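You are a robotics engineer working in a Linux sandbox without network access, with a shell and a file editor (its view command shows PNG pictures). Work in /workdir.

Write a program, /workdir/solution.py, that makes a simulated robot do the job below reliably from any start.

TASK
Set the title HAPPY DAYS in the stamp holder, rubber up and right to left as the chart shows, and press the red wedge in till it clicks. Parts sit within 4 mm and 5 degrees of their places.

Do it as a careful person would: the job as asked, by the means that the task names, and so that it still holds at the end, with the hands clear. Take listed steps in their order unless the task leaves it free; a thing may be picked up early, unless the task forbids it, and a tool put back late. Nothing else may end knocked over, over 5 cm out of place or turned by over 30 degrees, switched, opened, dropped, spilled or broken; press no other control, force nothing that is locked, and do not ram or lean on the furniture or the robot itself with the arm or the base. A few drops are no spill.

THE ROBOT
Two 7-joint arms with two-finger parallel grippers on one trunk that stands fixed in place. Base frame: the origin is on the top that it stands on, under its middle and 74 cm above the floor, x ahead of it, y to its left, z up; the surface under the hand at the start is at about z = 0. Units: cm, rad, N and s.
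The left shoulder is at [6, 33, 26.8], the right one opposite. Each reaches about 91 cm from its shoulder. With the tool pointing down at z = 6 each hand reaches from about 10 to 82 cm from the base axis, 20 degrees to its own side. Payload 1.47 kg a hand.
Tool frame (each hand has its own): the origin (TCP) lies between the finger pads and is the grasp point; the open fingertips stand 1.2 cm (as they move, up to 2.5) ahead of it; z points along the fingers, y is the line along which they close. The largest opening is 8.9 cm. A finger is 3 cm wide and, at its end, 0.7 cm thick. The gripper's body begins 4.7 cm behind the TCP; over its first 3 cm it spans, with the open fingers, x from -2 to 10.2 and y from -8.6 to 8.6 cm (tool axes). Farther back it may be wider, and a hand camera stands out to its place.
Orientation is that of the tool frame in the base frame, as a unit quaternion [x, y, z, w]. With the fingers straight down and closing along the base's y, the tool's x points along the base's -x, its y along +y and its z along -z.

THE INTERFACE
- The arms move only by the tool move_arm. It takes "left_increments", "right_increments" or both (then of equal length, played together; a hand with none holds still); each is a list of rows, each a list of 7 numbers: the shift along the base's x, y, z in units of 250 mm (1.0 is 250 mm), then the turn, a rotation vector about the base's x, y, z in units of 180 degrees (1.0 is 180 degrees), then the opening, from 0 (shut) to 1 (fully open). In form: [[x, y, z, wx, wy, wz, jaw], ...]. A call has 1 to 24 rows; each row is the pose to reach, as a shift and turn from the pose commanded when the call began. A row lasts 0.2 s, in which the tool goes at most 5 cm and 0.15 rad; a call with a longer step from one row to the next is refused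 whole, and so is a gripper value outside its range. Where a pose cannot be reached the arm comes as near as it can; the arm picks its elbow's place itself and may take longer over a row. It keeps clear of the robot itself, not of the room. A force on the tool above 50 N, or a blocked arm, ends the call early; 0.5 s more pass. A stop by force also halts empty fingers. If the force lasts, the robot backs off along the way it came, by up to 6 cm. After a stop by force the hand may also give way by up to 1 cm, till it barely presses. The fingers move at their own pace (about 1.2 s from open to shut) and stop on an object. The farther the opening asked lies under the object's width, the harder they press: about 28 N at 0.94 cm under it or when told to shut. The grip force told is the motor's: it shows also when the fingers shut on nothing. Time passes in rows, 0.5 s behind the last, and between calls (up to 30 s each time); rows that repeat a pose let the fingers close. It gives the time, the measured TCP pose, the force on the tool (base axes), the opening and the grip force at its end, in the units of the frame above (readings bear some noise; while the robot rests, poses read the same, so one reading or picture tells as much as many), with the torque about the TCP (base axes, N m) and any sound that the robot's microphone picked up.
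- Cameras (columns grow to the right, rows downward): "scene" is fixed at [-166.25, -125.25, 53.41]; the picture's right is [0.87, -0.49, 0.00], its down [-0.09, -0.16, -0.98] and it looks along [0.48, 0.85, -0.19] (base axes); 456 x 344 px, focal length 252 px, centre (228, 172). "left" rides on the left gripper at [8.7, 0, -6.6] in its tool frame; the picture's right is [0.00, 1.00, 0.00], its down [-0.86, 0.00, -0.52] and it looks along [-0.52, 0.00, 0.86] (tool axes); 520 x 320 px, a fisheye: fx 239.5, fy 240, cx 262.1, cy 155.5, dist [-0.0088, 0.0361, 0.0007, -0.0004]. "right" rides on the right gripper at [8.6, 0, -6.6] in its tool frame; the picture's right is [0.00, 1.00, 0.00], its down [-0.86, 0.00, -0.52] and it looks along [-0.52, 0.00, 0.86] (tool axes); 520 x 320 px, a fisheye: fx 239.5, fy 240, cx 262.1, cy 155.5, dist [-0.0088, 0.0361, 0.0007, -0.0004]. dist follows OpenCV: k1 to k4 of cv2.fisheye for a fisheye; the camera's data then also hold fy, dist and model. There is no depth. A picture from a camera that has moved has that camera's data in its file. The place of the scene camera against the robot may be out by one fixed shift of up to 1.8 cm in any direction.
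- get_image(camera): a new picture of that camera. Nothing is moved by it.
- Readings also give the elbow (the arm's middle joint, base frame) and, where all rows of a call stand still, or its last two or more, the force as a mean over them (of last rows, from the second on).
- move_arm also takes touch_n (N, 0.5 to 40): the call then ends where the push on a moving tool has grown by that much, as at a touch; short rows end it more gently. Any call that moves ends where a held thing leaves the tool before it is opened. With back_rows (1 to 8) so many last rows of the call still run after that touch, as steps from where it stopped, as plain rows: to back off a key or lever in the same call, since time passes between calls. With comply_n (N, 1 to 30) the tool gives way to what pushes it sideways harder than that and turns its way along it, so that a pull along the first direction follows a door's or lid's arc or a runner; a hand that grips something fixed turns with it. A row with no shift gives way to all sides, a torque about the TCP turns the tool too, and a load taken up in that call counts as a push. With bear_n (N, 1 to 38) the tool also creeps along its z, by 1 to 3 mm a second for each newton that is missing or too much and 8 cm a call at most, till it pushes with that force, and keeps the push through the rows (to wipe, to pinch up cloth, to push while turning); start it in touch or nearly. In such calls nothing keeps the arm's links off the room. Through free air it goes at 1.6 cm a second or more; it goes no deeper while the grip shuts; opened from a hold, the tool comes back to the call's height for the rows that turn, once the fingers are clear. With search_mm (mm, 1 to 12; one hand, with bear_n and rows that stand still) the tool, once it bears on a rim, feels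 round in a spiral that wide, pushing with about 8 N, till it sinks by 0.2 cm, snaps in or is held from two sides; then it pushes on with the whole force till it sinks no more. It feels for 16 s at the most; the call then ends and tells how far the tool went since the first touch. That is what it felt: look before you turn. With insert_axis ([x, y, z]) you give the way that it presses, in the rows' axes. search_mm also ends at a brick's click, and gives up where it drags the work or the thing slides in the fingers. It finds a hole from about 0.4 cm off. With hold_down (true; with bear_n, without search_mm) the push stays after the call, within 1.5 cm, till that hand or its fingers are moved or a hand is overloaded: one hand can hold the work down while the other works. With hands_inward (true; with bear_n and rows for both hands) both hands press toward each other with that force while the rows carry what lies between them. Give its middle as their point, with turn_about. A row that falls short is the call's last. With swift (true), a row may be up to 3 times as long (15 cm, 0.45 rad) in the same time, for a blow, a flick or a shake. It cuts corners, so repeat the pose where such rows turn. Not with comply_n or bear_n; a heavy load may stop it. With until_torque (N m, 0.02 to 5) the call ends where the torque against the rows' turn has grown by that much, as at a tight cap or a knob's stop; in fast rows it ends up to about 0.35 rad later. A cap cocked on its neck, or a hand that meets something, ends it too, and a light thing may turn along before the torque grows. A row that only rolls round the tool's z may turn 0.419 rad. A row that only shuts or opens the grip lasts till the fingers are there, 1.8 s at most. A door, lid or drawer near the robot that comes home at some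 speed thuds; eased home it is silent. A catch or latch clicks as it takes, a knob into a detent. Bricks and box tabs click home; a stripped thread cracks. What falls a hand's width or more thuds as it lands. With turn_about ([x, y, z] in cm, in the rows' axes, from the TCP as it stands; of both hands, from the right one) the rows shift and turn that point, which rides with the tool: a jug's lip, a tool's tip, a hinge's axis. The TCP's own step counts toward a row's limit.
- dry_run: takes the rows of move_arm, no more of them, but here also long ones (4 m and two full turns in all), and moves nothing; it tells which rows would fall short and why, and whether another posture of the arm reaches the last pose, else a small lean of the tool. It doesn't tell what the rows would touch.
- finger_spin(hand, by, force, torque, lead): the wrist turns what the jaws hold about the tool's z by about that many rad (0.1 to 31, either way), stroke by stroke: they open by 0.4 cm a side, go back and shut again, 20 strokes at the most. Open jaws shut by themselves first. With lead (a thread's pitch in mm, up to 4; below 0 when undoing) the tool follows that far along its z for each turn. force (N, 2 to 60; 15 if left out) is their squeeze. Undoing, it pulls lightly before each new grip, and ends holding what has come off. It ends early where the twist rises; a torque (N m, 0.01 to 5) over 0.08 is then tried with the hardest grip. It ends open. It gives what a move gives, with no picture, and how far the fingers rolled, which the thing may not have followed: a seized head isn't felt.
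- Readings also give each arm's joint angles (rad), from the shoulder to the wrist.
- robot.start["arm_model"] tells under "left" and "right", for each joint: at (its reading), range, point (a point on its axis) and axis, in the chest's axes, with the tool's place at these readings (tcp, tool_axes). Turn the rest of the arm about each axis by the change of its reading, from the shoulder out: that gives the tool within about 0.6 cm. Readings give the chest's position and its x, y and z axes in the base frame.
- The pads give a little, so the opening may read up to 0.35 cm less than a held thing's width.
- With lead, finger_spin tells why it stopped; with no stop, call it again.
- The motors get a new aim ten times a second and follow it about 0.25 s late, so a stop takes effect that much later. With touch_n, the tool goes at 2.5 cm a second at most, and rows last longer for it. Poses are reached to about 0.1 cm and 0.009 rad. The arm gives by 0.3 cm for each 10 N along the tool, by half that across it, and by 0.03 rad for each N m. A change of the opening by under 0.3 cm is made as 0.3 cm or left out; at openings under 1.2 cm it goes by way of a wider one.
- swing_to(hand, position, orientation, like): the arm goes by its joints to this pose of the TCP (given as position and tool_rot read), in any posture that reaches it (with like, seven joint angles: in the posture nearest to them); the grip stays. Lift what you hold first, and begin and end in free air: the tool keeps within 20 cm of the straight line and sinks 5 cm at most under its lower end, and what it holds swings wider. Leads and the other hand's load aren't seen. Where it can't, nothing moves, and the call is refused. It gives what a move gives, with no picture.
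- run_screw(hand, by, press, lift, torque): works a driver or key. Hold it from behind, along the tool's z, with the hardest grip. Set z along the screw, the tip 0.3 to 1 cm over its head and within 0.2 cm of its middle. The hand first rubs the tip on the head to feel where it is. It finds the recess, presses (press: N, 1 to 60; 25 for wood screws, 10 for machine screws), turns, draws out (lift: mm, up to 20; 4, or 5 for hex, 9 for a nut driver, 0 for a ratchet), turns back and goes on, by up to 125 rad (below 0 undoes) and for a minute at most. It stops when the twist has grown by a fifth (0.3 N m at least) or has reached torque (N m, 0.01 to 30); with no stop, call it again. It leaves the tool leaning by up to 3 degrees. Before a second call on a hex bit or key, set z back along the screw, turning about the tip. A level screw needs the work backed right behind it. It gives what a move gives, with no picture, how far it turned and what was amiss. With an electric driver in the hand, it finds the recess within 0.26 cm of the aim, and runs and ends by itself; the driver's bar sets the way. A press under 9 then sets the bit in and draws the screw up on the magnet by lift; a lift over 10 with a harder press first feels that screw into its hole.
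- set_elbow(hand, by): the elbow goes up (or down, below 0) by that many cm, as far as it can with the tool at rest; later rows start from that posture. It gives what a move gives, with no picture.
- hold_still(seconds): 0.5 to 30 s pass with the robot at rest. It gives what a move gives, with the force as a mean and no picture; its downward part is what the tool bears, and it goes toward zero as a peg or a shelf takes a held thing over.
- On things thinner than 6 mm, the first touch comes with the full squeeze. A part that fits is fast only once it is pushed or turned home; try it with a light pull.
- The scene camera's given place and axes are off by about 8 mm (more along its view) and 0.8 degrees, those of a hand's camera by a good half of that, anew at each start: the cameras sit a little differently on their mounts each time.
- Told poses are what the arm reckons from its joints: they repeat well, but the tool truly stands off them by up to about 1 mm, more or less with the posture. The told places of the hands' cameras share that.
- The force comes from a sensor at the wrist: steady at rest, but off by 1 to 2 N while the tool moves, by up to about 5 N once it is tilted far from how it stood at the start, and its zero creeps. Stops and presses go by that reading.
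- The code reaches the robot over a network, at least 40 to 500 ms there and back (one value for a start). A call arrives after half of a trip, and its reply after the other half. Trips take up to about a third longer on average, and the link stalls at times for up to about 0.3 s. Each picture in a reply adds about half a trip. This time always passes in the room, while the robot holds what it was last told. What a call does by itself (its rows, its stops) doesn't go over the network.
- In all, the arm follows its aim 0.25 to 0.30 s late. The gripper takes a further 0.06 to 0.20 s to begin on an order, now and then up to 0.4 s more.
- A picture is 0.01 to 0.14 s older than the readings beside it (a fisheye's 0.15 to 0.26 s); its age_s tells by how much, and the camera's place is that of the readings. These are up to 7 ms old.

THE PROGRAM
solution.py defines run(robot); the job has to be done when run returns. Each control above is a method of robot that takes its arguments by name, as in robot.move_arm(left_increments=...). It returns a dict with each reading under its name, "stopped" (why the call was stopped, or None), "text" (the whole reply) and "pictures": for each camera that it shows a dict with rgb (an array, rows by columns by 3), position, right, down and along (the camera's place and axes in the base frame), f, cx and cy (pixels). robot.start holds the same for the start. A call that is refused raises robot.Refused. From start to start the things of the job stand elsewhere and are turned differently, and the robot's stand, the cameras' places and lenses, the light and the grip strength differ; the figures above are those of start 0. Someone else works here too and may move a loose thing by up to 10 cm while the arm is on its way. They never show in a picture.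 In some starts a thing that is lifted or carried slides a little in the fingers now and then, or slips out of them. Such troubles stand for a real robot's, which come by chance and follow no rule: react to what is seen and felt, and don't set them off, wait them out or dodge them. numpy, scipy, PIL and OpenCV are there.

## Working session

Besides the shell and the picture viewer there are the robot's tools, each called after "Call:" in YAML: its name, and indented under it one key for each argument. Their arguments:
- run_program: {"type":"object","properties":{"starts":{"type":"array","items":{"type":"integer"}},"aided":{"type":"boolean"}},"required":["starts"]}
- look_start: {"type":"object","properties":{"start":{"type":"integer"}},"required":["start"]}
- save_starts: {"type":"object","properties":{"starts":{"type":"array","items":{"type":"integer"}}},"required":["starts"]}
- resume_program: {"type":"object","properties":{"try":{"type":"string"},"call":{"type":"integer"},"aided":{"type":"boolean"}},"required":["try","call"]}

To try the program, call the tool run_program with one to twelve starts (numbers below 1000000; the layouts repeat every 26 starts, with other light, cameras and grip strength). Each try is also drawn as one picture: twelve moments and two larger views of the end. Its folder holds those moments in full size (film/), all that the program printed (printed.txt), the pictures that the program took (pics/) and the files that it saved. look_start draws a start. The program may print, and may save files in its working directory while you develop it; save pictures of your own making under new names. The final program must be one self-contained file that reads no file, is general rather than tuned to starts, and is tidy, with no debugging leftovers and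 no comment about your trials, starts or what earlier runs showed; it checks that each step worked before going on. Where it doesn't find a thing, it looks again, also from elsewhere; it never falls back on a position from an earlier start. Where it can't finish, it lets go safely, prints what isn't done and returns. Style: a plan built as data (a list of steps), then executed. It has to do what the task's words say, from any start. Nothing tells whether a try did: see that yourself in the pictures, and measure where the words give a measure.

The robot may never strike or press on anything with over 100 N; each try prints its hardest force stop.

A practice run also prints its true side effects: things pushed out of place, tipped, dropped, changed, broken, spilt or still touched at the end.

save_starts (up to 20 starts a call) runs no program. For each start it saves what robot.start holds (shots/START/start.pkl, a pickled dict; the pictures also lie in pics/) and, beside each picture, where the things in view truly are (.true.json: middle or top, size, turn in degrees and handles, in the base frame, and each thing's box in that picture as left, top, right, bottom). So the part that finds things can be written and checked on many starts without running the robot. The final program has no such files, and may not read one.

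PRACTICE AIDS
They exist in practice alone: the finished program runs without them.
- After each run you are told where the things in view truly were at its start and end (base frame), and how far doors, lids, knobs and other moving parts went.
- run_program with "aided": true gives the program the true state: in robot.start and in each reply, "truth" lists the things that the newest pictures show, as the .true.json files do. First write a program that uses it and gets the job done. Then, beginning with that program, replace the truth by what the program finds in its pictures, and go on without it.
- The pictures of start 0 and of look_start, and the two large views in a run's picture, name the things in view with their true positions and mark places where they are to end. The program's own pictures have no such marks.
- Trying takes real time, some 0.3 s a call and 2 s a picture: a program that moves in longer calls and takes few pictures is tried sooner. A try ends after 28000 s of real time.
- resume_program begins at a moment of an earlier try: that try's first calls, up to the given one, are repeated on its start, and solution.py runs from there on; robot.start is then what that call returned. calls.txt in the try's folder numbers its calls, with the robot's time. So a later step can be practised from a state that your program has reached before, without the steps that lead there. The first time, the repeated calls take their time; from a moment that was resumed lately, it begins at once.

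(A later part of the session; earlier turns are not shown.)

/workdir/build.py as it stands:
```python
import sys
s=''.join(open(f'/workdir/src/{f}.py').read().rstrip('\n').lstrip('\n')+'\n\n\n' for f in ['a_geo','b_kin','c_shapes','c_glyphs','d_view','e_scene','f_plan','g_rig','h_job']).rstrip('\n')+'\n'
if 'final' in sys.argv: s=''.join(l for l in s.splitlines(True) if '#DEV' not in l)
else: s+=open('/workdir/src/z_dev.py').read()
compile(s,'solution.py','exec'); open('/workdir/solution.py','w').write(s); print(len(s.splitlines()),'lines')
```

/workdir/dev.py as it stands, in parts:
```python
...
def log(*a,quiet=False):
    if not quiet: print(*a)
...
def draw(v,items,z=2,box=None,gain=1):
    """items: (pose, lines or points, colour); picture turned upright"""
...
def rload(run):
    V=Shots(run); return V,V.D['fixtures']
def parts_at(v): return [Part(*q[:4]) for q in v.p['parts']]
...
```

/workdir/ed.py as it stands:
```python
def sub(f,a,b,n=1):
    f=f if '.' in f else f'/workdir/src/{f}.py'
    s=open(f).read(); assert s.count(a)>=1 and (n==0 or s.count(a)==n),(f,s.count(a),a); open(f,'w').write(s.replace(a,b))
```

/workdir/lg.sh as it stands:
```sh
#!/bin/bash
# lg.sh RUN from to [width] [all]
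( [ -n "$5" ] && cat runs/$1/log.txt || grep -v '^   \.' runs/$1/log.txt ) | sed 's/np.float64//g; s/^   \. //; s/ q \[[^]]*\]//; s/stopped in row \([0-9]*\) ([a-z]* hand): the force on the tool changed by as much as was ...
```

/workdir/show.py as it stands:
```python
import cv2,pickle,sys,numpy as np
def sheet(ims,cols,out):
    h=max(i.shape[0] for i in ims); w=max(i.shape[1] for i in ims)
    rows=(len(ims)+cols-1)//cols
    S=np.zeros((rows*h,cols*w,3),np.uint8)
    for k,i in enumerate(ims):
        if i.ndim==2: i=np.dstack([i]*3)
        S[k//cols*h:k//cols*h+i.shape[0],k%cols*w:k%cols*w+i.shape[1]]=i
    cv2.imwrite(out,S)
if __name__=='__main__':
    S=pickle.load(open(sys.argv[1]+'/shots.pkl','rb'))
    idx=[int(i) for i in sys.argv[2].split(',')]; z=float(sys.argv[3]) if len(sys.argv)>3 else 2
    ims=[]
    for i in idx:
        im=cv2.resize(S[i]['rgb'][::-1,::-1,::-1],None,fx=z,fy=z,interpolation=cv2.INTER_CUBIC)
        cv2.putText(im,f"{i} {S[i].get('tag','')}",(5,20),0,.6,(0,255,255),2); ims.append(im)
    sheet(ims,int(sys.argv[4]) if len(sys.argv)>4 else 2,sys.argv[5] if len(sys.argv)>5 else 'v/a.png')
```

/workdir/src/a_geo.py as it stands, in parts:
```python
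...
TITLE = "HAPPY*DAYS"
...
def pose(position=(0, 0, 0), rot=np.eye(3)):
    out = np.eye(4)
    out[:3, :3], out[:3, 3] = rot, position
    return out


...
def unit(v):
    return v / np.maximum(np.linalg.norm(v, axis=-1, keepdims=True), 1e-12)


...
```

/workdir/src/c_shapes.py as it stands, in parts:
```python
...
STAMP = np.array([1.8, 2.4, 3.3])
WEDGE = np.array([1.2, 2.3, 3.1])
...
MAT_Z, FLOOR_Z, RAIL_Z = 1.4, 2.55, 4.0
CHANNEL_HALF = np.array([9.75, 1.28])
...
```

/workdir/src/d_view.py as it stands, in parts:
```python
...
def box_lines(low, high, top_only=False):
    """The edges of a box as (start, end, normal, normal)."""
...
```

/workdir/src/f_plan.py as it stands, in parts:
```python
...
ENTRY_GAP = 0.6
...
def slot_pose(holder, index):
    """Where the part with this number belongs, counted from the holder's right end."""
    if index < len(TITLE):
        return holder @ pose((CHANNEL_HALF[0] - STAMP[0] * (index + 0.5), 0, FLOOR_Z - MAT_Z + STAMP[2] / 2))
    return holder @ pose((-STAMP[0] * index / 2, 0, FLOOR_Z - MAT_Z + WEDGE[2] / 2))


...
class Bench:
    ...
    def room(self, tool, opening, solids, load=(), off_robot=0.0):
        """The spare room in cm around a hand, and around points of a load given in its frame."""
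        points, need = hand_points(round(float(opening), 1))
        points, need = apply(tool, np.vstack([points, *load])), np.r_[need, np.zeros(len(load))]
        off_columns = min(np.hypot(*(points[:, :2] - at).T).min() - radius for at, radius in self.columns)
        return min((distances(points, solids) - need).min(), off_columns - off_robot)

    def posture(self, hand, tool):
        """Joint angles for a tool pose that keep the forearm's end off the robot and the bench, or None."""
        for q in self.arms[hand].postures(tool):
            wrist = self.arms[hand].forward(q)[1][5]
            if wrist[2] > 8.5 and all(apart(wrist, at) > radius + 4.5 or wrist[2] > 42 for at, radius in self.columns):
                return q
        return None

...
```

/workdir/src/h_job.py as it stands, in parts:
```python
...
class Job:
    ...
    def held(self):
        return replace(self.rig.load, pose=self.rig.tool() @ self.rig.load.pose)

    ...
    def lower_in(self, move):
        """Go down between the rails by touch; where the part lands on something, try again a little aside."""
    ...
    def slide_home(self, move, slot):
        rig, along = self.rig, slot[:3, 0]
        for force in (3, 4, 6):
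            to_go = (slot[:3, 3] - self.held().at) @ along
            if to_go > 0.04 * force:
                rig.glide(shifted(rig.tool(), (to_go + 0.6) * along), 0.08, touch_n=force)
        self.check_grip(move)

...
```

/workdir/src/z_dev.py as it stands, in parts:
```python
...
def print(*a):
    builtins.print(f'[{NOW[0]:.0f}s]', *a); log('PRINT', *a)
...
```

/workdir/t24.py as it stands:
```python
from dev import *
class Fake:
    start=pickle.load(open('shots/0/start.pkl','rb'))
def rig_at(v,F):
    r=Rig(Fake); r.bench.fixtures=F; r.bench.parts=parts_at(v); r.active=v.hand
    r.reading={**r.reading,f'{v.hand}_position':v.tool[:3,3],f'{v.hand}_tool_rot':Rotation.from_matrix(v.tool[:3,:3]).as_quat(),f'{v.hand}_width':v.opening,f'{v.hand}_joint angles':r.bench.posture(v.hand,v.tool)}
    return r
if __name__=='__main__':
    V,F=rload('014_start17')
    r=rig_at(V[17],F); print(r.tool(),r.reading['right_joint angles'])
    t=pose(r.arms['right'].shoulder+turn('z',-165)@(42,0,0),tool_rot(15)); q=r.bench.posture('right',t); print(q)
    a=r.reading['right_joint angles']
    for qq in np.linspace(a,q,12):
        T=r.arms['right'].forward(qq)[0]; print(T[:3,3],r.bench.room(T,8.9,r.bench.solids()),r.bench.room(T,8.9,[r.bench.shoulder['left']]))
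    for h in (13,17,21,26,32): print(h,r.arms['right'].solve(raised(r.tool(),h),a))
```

```bash
cd /workdir && cat > p5.py <<'E'
from ed import sub
sub('f_plan','''    return holder @ pose((-STAMP[0] * index / 2, 0, FLOOR_Z - MAT_Z + WEDGE[2] / 2))''','''    return holder @ pose((WEDGE[0] / 2 - CHANNEL_HALF[0], 0, FLOOR_Z - MAT_Z + WEDGE[2] / 2))''')
sub('f_plan','''    """Where it is lowered: a stamp goes in clear of its neighbour and is then slid home."""
    return slot_pose(holder, index) @ pose((-ENTRY_GAP if index < len(TITLE) else 0, 0, 0))''','''    """Where it is lowered: a stamp clear of its neighbour, the wedge in the middle of the gap that is left."""
    return slot_pose(holder, index) @ pose((-0.6 if index < len(TITLE) else 0.15, 0, 0))''')
sub('f_plan','ENTRY_GAP = 0.6\n','')
sub('h_job','''        if move.part.name != "wedge":
            self.slide_home(move, slot)
''','''        self.slide_home(move, slot)
''')
sub('h_job','Lower a part into the channel, slide a stamp home,','Lower a part into the channel, slide it home,')
sub('h_job','''        rig, along = self.rig, slot[:3, 0]
        for force in (3, 4, 6):
            to_go = (slot[:3, 3] - self.held().at) @ along
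            if to_go > 0.04 * force:''','''        """Slide a stamp up to its neighbour, or the wedge up to the holder's red end."""
        rig, along = self.rig, unit(slot[:3, 3] - move.goal[:3, 3])
        for force, slack in ((3, -0.3), (4, 0.16), (6, 0.24)):
            to_go = (slot[:3, 3] - self.held().at) @ along
            if to_go > slack:''')
sub('h_job','pose((-0.25, 0, WEDGE[2] / 2','pose((-0.1, 0, WEDGE[2] / 2')
sub('h_job','''                    rig.sounds.clear()
''','')
sub('h_job','''        self.lower_in(move)
''','''        rig.sounds.clear()
        self.lower_in(move)
''')
E
python3 p5.py; ./lg.sh 021_start42 105 420 200; ./lg.sh 021_start42 360 370 150 all; ./lg.sh 021_start41 931 990 200; grep -h '^   \.' runs/02[01]*/log.txt | sed -n 's/.*q \[[^]]*\] //p' | sed 's/stopped in row.*commanded pose now.\{0,40\}//' | sort | uniq -c | sort -rn | head
```

```text
[109s #16] DROP 0 H [28.8 -6.5  9.9] [('letter h stamp', [-4.8, -2.3, 2.3], -56.0, 90)]
[109s #16] PRINT H: it slipped out of the fingers
[119s #19] noted [('A', [25.13, -18.57, 3.05], 126, 1.0, 1, 1), ('D', [35.79, -15.33, 3.05], -120, 1.0, 1, 1), ('R', [25.63, -9.07, 2.3], -49, 0.0, 1, 0)] [([-0.72, -0.75], 'R', 0.82, 0.04), ([-0.75, 
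[136s #21] noted [('?', [16.82, -28.99, 0.9], 170, 0.0, 1, 1)] [([0.0, -0.62], 'H', 0.0, 0.0)] []
[136s #21] PICK ? left [ 16.82 -28.99   0.9 ] w 2.4 open 3.6 pitch -12 goal [ 38.5 -32.9   2.3]
[164s #22] hover [-0.22 -0.02  0.  ] -0.1 [('TRUE', 'letter y stamp', [0.2, 0.01, -0.0], 0, 90)]
[200s #25] noted [('?', [38.56, -32.86, 2.3], 80, -0.0, 1, 1)] [([-0.88, 0.77], 'Y', 0.94, 0.04), ([-0.88, 0.78], 'H', 0.67, 0.02)] []
[200s #25] PICK ? right [ 38.56 -32.86   2.3 ] w 2.4 open 3.6 pitch -22 goal [ 38.5 -32.9   3. ]
[224s #26] hover [-0.01  0.01  0.  ] 0.2 [('TRUE', 'letter y stamp', [-0.06, -0.15, -0.0], -1, 90)]
[231s #26] refused 0 False it found no way there; nothing moved [ 39.78 -34.76   7.98] -55 [-0.42  0.63  0.    1.89  0.5   1.73 -2.84] every row is in reach
[263s #29] noted [('Y', [38.51, -32.95, 3.05], 125, 1.0, 1, 1)]  []
[319s #39] bench [('wedge', [43.2, 22.1, 3.0], 1), ('V', [25.5, 20.1, 3.0], 1), ('A', [25.1, -18.6, 3.0], 1), ('B', [32.5, 9.0, 3.0], 1), ('S', [24.8, -25.8, 3.0], 1), ('Y', [34.5, 24.9, 3.0], 1), ('*
[346s #42] noted [] [([0.0, 0.0], 'H', 0.0, 0.0), ([0.0, 0.0], 'H', 0.0, 0.0), ([-0.43, 0.0], 'H', 0.0, 0.0), ([1.0, -1.0], 'P', 0.46, 0.06), ([0.72, -0.52], 'H', -0.09, 0.06), ([0.92, -0.92], 'P', 0.
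[359s #45] noted [('H', [25.55, -9.13, 2.3], -51, 0.0, 1, 1)] [([0.85, -0.88], 'H', 0.93, 0.14), ([-0.88, 0.84], 'H', 0.87, 0.1)] []
[359s #45] PICK H left [25.55 -9.13  2.3 ] w 2.4 open 3.6 pitch -22 goal [38.5 29.1  3. ]
[366s #46] hover [ 0.09 -0.08  0.  ] -2.1 [('TRUE', 'letter h stamp', [0.06, 0.01, -0.0], 30, 90)]
[368s #46] PRINT H: the fingers did not get down beside it
[384s #49] noted [('H', [23.38, -11.21, 2.3], 158, 0.0, 1, 0)] [([0.84, -0.87], 'H', 0.93, 0.16)] []
[399s #52] noted [('A', [25.04, -18.64, 3.05], 126, 1.0, 1, 1), ('D', [35.76, -15.39, 3.05], -120, 1.0, 1, 1), ('?', [23.3, -11.17, 2.3], 158, 0.0, 1, 0)] [([-0.09, -0.76], 'R', 0.77, 0.03), ([-0.76, 
[419s #55] noted [('H', [23.38, -11.22, 2.3], 158, 0.0, 1, 1)] [([0.85, -0.88], 'H', 0.91, 0.09)] []
[419s #55] PICK H left [ 23.38 -11.22   2.3 ] w 2.4 open 3.6 pitch -22 goal [38.5 29.1  3. ]

[364s #45] set_jaws l [23.41, -8.19, 12.67] F [-0.5, -0.1, 0.0] w 3.61  
[366s #45] travel l [24.67, -8.8, 8.45] F [-0.1, -0.5, 0.6] w 3.61  
[366s #46] confirm H 0.55
[366s #46] hover [ 0.09 -0.08  0.  ] -2.1 [('TRUE', 'letter h stamp', [0.06, 0.01, -0.0], 30, 90)]
[368s #46] glide l [24.71, -8.79, 6.03] F [0.2, 0.7, 1.2] w 3.61 TOUCH7 
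[368s #46] PRINT H: the fingers did not get down beside it
[370s #46] glide l [24.69, -8.78, 11.95] F [0.1, -0.4, -0.4] w 3.61  

[931s #92] DROP 10 wedge [28.  16.7  8.5] [('red wedge', [-7.2, 11.9, 2.0], -72.0, 90)]
[931s #92] PRINT wedge: it slipped out of the fingers
[941s #93] noted [('B', [32.53, 23.96, 3.05], -86, 1.0, 1, 1)]  []
[948s #93] PRINT wedge: no clear way for the arm
[986s #99] bench [('wedge', [23.2, 20.0, 2.0], 1), ('O', [32.5, -19.1, 3.0], 1), ('R', [39.5, -11.1, 3.0], 1), ('B', [32.5, 24.0, 3.0], 1)] [30.54  8.03] Counter()

   5766  
    205  t 
    203   
     14 stopped (left hand): the arm was blocked (arm near the robot's body); the commanded pose is now the measured one 
     14  th 
     11  thud
      7  t snap
      5  thud, thud
      2 stopped in row 4 (left hand): the held thing left the tool; the commanded pose is now the measured one 
      2 stopped (right hand): the held thing left the tool; the commanded pose is now the measured one 
```

```bash
cd /workdir && grep -B1 'was blocked' runs/02[01]*/log.txt | sed 's/ F \[[^]]*\]//; s/runs.//; s/.log.txt//' | cut -c1-120 | grep -v '^--' | head -16; cat > t47.py <<'E'
from dev import *
V,F=rload('021_start42'); ims=[]
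L=box_lines(-STAMP/2,STAMP/2)
p=[p for p in parts_at(V[46]) if p.name=='H'][0]; print(p.pose)
for k in (17,18,19,43,44,45,46,47):
    v=V[k]; ims.append(draw(v,[(p.pose,L,(0,255,255))] if k>42 else [],3,(p.at,330,260))); print(k,[(t['centre'],t['yaw']) for t in v.truth if t['name']=='letter h stamp'])
cv2.imwrite('o.png',np.vstack([np.hstack(ims[k:k+4]) for k in (0,4)]))
E
python3 t47.py
```

```text
021_start41-   . [939s #92] set_jaws l [24.67, 25.89, 17.32] w 8.77 q [-0.9, -1.6, 0.7, 2.9, 0.9, 1.9, 1.2]  
021_start41:   . [940s #93] travel l [24.69, 25.9, 17.28] w 8.83 q [-0.9, -1.6, 0.7, 2.9, 0.9, 1.9, 1.2] stopped (left h
021_start41:   . [941s #93] travel l [24.68, 25.89, 17.24] w 8.88 q [-0.9, -1.6, 0.7, 2.9, 0.9, 1.9, 1.2] stopped (left 
021_start41-   . [942s #93] set_jaws l [24.68, 25.89, 17.24] w 8.88 q [-0.9, -1.6, 0.7, 3.0, 0.9, 1.9, 1.2]  
021_start41:   . [943s #93] travel l [24.68, 25.89, 17.24] w 8.88 q [-0.9, -1.6, 0.7, 3.0, 0.9, 1.9, 1.2] stopped (left 
021_start41:   . [944s #93] travel l [24.69, 25.88, 17.23] w 8.88 q [-0.9, -1.6, 0.7, 3.0, 0.9, 1.9, 1.2] stopped (left 
021_start41:   . [945s #93] travel l [24.69, 25.88, 17.23] w 8.88 q [-0.9, -1.6, 0.7, 3.0, 0.9, 1.9, 1.2] stopped (left 
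021_start41:   . [946s #93] travel l [24.69, 25.88, 17.23] w 8.88 q [-0.9, -1.6, 0.7, 3.0, 0.9, 1.9, 1.2] stopped (left 
021_start41:   . [947s #93] travel l [24.69, 25.88, 17.23] w 8.88 q [-0.9, -1.6, 0.7, 3.0, 0.9, 1.9, 1.2] stopped (left 
021_start41:   . [948s #93] travel l [24.69, 25.88, 17.22] w 8.88 q [-0.9, -1.6, 0.7, 3.0, 0.9, 1.9, 1.2] stopped (left 
021_start41-   . [949s #93] set_jaws l [24.69, 25.89, 17.22] w 8.88 q [-0.9, -1.6, 0.7, 3.0, 0.9, 1.9, 1.2]  
021_start41:   . [950s #93] travel l [24.69, 25.88, 17.22] w 8.88 q [-0.9, -1.6, 0.7, 3.0, 0.9, 1.9, 1.2] stopped (left 
021_start41:   . [951s #93] travel l [24.69, 25.89, 17.21] w 8.88 q [-0.9, -1.6, 0.7, 3.0, 0.9, 1.9, 1.2] stopped (left 
021_start41:   . [952s #93] travel l [24.69, 25.89, 17.21] w 8.88 q [-0.9, -1.6, 0.7, 3.0, 0.9, 1.9, 1.2] stopped (left 
021_start41:   . [953s #93] travel l [24.69, 25.89, 17.21] w 8.88 q [-0.9, -1.6, 0.7, 3.0, 0.9, 1.9, 1.2] stopped (left 
021_start41:   . [954s #93] travel l [24.69, 25.89, 17.21] w 8.88 q [-0.9, -1.6, 0.7, 3.0, 0.9, 1.9, 1.2] stopped (left 
[[ 0.    0.38 -0.93 25.55]
 [-0.    0.93  0.38 -9.13]
 [ 1.    0.    0.    2.3 ]
 [ 0.    0.    0.    1.  ]]
17 [([25.7, -9.2, 2.3], -56.0)]
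18 [([25.7, -9.2, 2.3], -56.0)]
19 [([25.7, -9.2, 2.3], -56.0)]
43 [([25.7, -9.2, 2.3], -23.0)]
44 [([25.7, -9.2, 2.3], -23.0)]
45 [([25.7, -9.2, 2.3], -23.0)]
46 [([25.7, -9.2, 2.3], -23.0)]
47 [([23.4, -11.2, 2.3], -22.0)]
```

View /workdir/o.png

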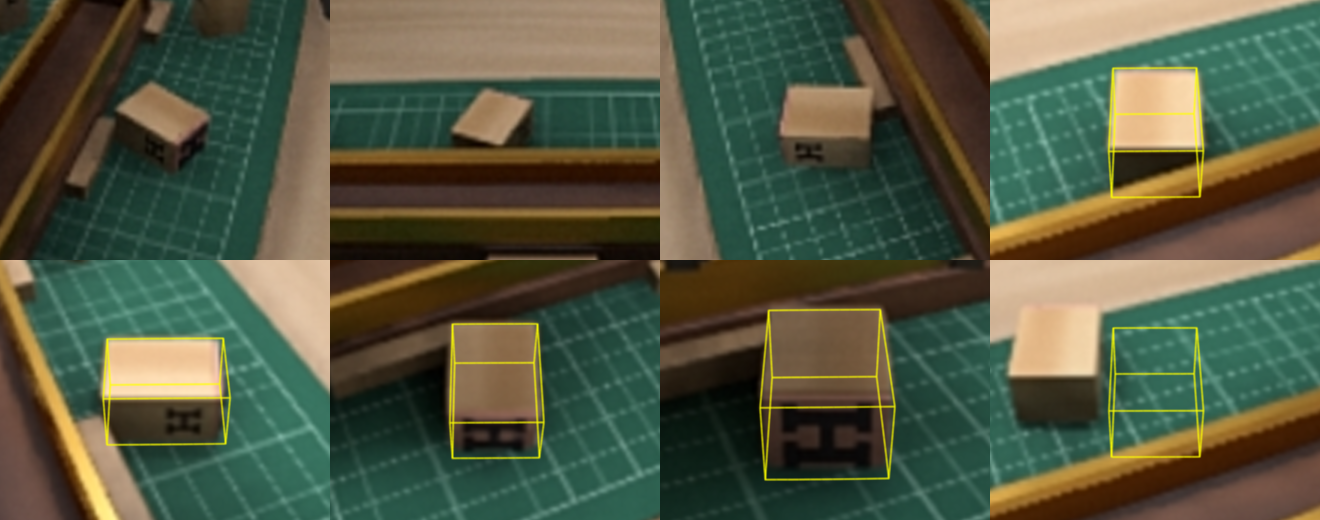

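```bash
cd /workdir && cat src/b_kin.py; grep '^   \.' runs/021_start41/log.txt | awk '{t=substr($2,2)+0; if((t>=931&&t<=939)||(t>=954&&t<=992))print}' | sed 's/ F \[[^]]*\]//' | cut -c6-130 | grep ' l \[' | head -14; cat runs/01[89]*/log.txt runs/02*/log.txt | grep '^   \.' | python3 -c "
import sys,re,collections
C=collections.Counter()
for l in sys.stdin:
    m=re.search(r'\] (\w+) (\w) \[(.*?)\].* w (\S+) q \[(.*?)\]',l)
    if m:
        q=[float(a) for a in m[5].split(',')]
        if q[3]>=2.7: C[(q[3],'open' if float(m[4])>8 else 'work')]+=1
print(sorted(C.items()))"
```

```text
# -------------------------------------------------------------- kinematics

ROLL_LIMIT = 2.84


class Arm:
    """The joint chain of one arm, for choosing postures with the elbow up."""

    def __init__(self, model, chest):
        self.at = np.array(model["at"])
        self.range = np.array(model["range"])
        self.points = apply(chest, model["point"])
        self.axes = unit(np.array(model["axis"]) @ chest[:3, :3].T)
        self.tool = chest @ pose(model["tcp"], Rotation.from_matrix(np.array(model["tool_axes"]).T).as_matrix())
        self.shoulder = self.points[0]

    def forward(self, q):
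        rot, shift = np.eye(3), np.zeros(3)
        points, axes = np.empty((7, 3)), np.empty((7, 3))
        for i in range(7):
            points[i], axes[i] = rot @ self.points[i] + shift, rot @ self.axes[i]
            rot = rot @ rotvec(self.axes[i] * (q[i] - self.at[i]))
            shift = points[i] - rot @ self.points[i]
        return pose(shift, rot) @ self.tool, points, axes

    def solve(self, target, seed):
        """Joint angles for a tool pose, with the upper arm's twist kept as in seed."""
        q, free = np.array(seed, float), [0, 1, 3, 4, 5, 6]
        for _ in range(40):
            tool, points, axes = self.forward(q)
            miss = np.r_[(target[:3, 3] - tool[:3, 3]) / 30, cv2.Rodrigues(target[:3, :3] @ tool[:3, :3].T)[0][:, 0]]
            if np.abs(miss).max() < 5e-4:
                return q
            jac = np.vstack([np.cross(axes, tool[:3, 3] - points).T / 30, axes.T])[:, free]
            step = np.linalg.solve(jac.T @ jac + 1e-4 * np.eye(6), jac.T @ miss)
            q[free] += step * min(1.0, 0.4 / np.abs(step).max())
        return None

    def margin(self, q):
        return float(np.minimum(q - self.range[:, 0], self.range[:, 1] - q).min())

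    def postures(self, target):
        """Postures that reach a pose, the most natural one first."""
        seed = np.array([0.0, 0.0, 0.0, 1.9, 0.0, 1.24, 0.0])
        wrist = target[:3, 3] - 24 * target[:3, 2]
        swing = heading(wrist - self.shoulder) - heading(self.forward(seed)[0][:3, 3] - self.shoulder)
        seed[0] = np.radians(swing) * np.sign(self.axes[0, 2])
        tool, _, axes = self.forward(seed)
        seed[6] = np.radians(heading(target[:3, 1]) - heading(tool[:3, 1])) * np.sign(axes[6, 2])
        for twist in (0.0, 0.35, -0.35, 0.7, -0.7):
            seed[2] = twist
            q = self.solve(target, seed)
            if q is not None:
                q[[4, 6]] = (q[[4, 6]] + np.pi) % (2 * np.pi) - np.pi
                if self.margin(q) > 0.12 and abs(q[6]) < ROLL_LIMIT:
                    yield q

[931s #92] set_jaws l [27.68, 17.82, 11.17] w 0.0 q [0.6, -0.6, 0.0, 2.9, 0.1, 0.8, 2.3]  
[932s #92] glide l [27.63, 17.84, 11.98] w 0.0 q [0.6, -0.6, 0.0, 2.9, 0.1, 0.8, 2.3]  
[934s #92] travel l [24.74, 24.9, 18.19] w 0.0 q [-0.2, -1.1, 0.4, 2.9, 0.5, 1.4, 1.8]  
[936s #92] travel l [24.6, 25.9, 17.43] w 0.0 q [-0.9, -1.6, 0.7, 2.9, 0.9, 1.9, 1.2]  
[939s #92] set_jaws l [24.67, 25.89, 17.32] w 8.77 q [-0.9, -1.6, 0.7, 2.9, 0.9, 1.9, 1.2]  
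[954s #93] travel l [24.69, 25.89, 17.21] w 8.88 q [-0.9, -1.6, 0.7, 3.0, 0.9, 1.9, 1.2] stopped (left hand): the arm was blo
[955s #93] travel l [24.69, 25.89, 17.2] w 8.88 q [-0.9, -1.6, 0.7, 3.0, 0.9, 1.9, 1.2] stopped (left hand): the arm was bloc
[959s #93] travel l [20.31, 59.2, 33.67] w 8.88 q [-1.8, -0.7, 0.4, 2.3, 0.5, 1.6, 0.6]  
[962s #93] travel l [-42.84, 55.95, 26.82] w 8.88 q [-2.6, 0.2, -0.1, 1.7, 0.0, 1.3, -0.0]  
[((2.7, 'open'), 202), ((2.7, 'work'), 860), ((2.8, 'open'), 361), ((2.8, 'work'), 615), ((2.9, 'open'), 91), ((2.9, 'work'), 468), ((3.0, 'open'), 165), ((3.0, 'work'), 293), ((3.1, 'work'), 6)]
```

```bash
cd /workdir && cat > p6.py <<'E'
from ed import sub
sub('g_rig','''                return
            break
''','''                return
            if "near the robot" not in (stopped or ""):
                break
''')
sub('f_plan','off_robot=2.0) > 1.0','off_robot=3.0) > 1.0')
sub('e_scene','if match > 0.8 and lead > 0.04:','if match > 0.85 and lead > 0.025:')
E
python3 p6.py; python3 build.py; cat > t48.py <<'E'
from t24 import *
V,F=rload('021_start41'); v=V[93]; r=rig_at(v,F); b=r.bench
print(v.tool,b.room(v.tool,8.9,[],off_robot=3),b.posture('left',v.tool))
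import re
for d in sorted(glob.glob('runs/01[89]*')+glob.glob('runs/02*')):
    for l in open(d+'/log.txt'):
        m=re.search(r'\] travel (\w) \[(.*?)\].* w (\S+) q \[(.*?)\]',l)
        if m and 'blocked' not in l:
            q=[float(a) for a in m[4].split(',')]
            if q[1]<-1.25: print(d[5:],l[5:16],m[1],m[2],m[3],q)
E
python3 t48.py | head -24
```

```text
1906 lines
[[-0.34  0.94  0.08 24.67]
 [ 0.91  0.35 -0.22 25.89]
 [-0.24 -0.   -0.97 17.32]
 [ 0.    0.    0.    1.  ]] 0.41076666706101417 [-0.91 -1.65  0.7   2.94  0.95  1.9   1.21]
019_start24 [119s #16]  l 25.32, 23.59, 17.48 0.0 [-0.6, -1.5, 0.7, 2.9, 0.9, 1.7, 1.4]
019_start42 [268s #32]  r 25.1, -20.27, 17.44 8.89 [-0.4, -1.4, 0.7, 2.9, 0.9, 1.5, 1.6]
020_start24 [620s #65]  l 24.95, 20.65, 17.43 0.0 [-0.4, -1.4, 0.7, 3.0, 0.9, 1.6, 1.6]
021_start33 [250s #30]  r 26.74, -24.56, 17.44 8.87 [-0.7, -1.4, 0.7, 2.9, 0.9, 1.6, 1.4]
021_start41 [936s #92]  l 24.6, 25.9, 17.43 0.0 [-0.9, -1.6, 0.7, 2.9, 0.9, 1.9, 1.2]
```

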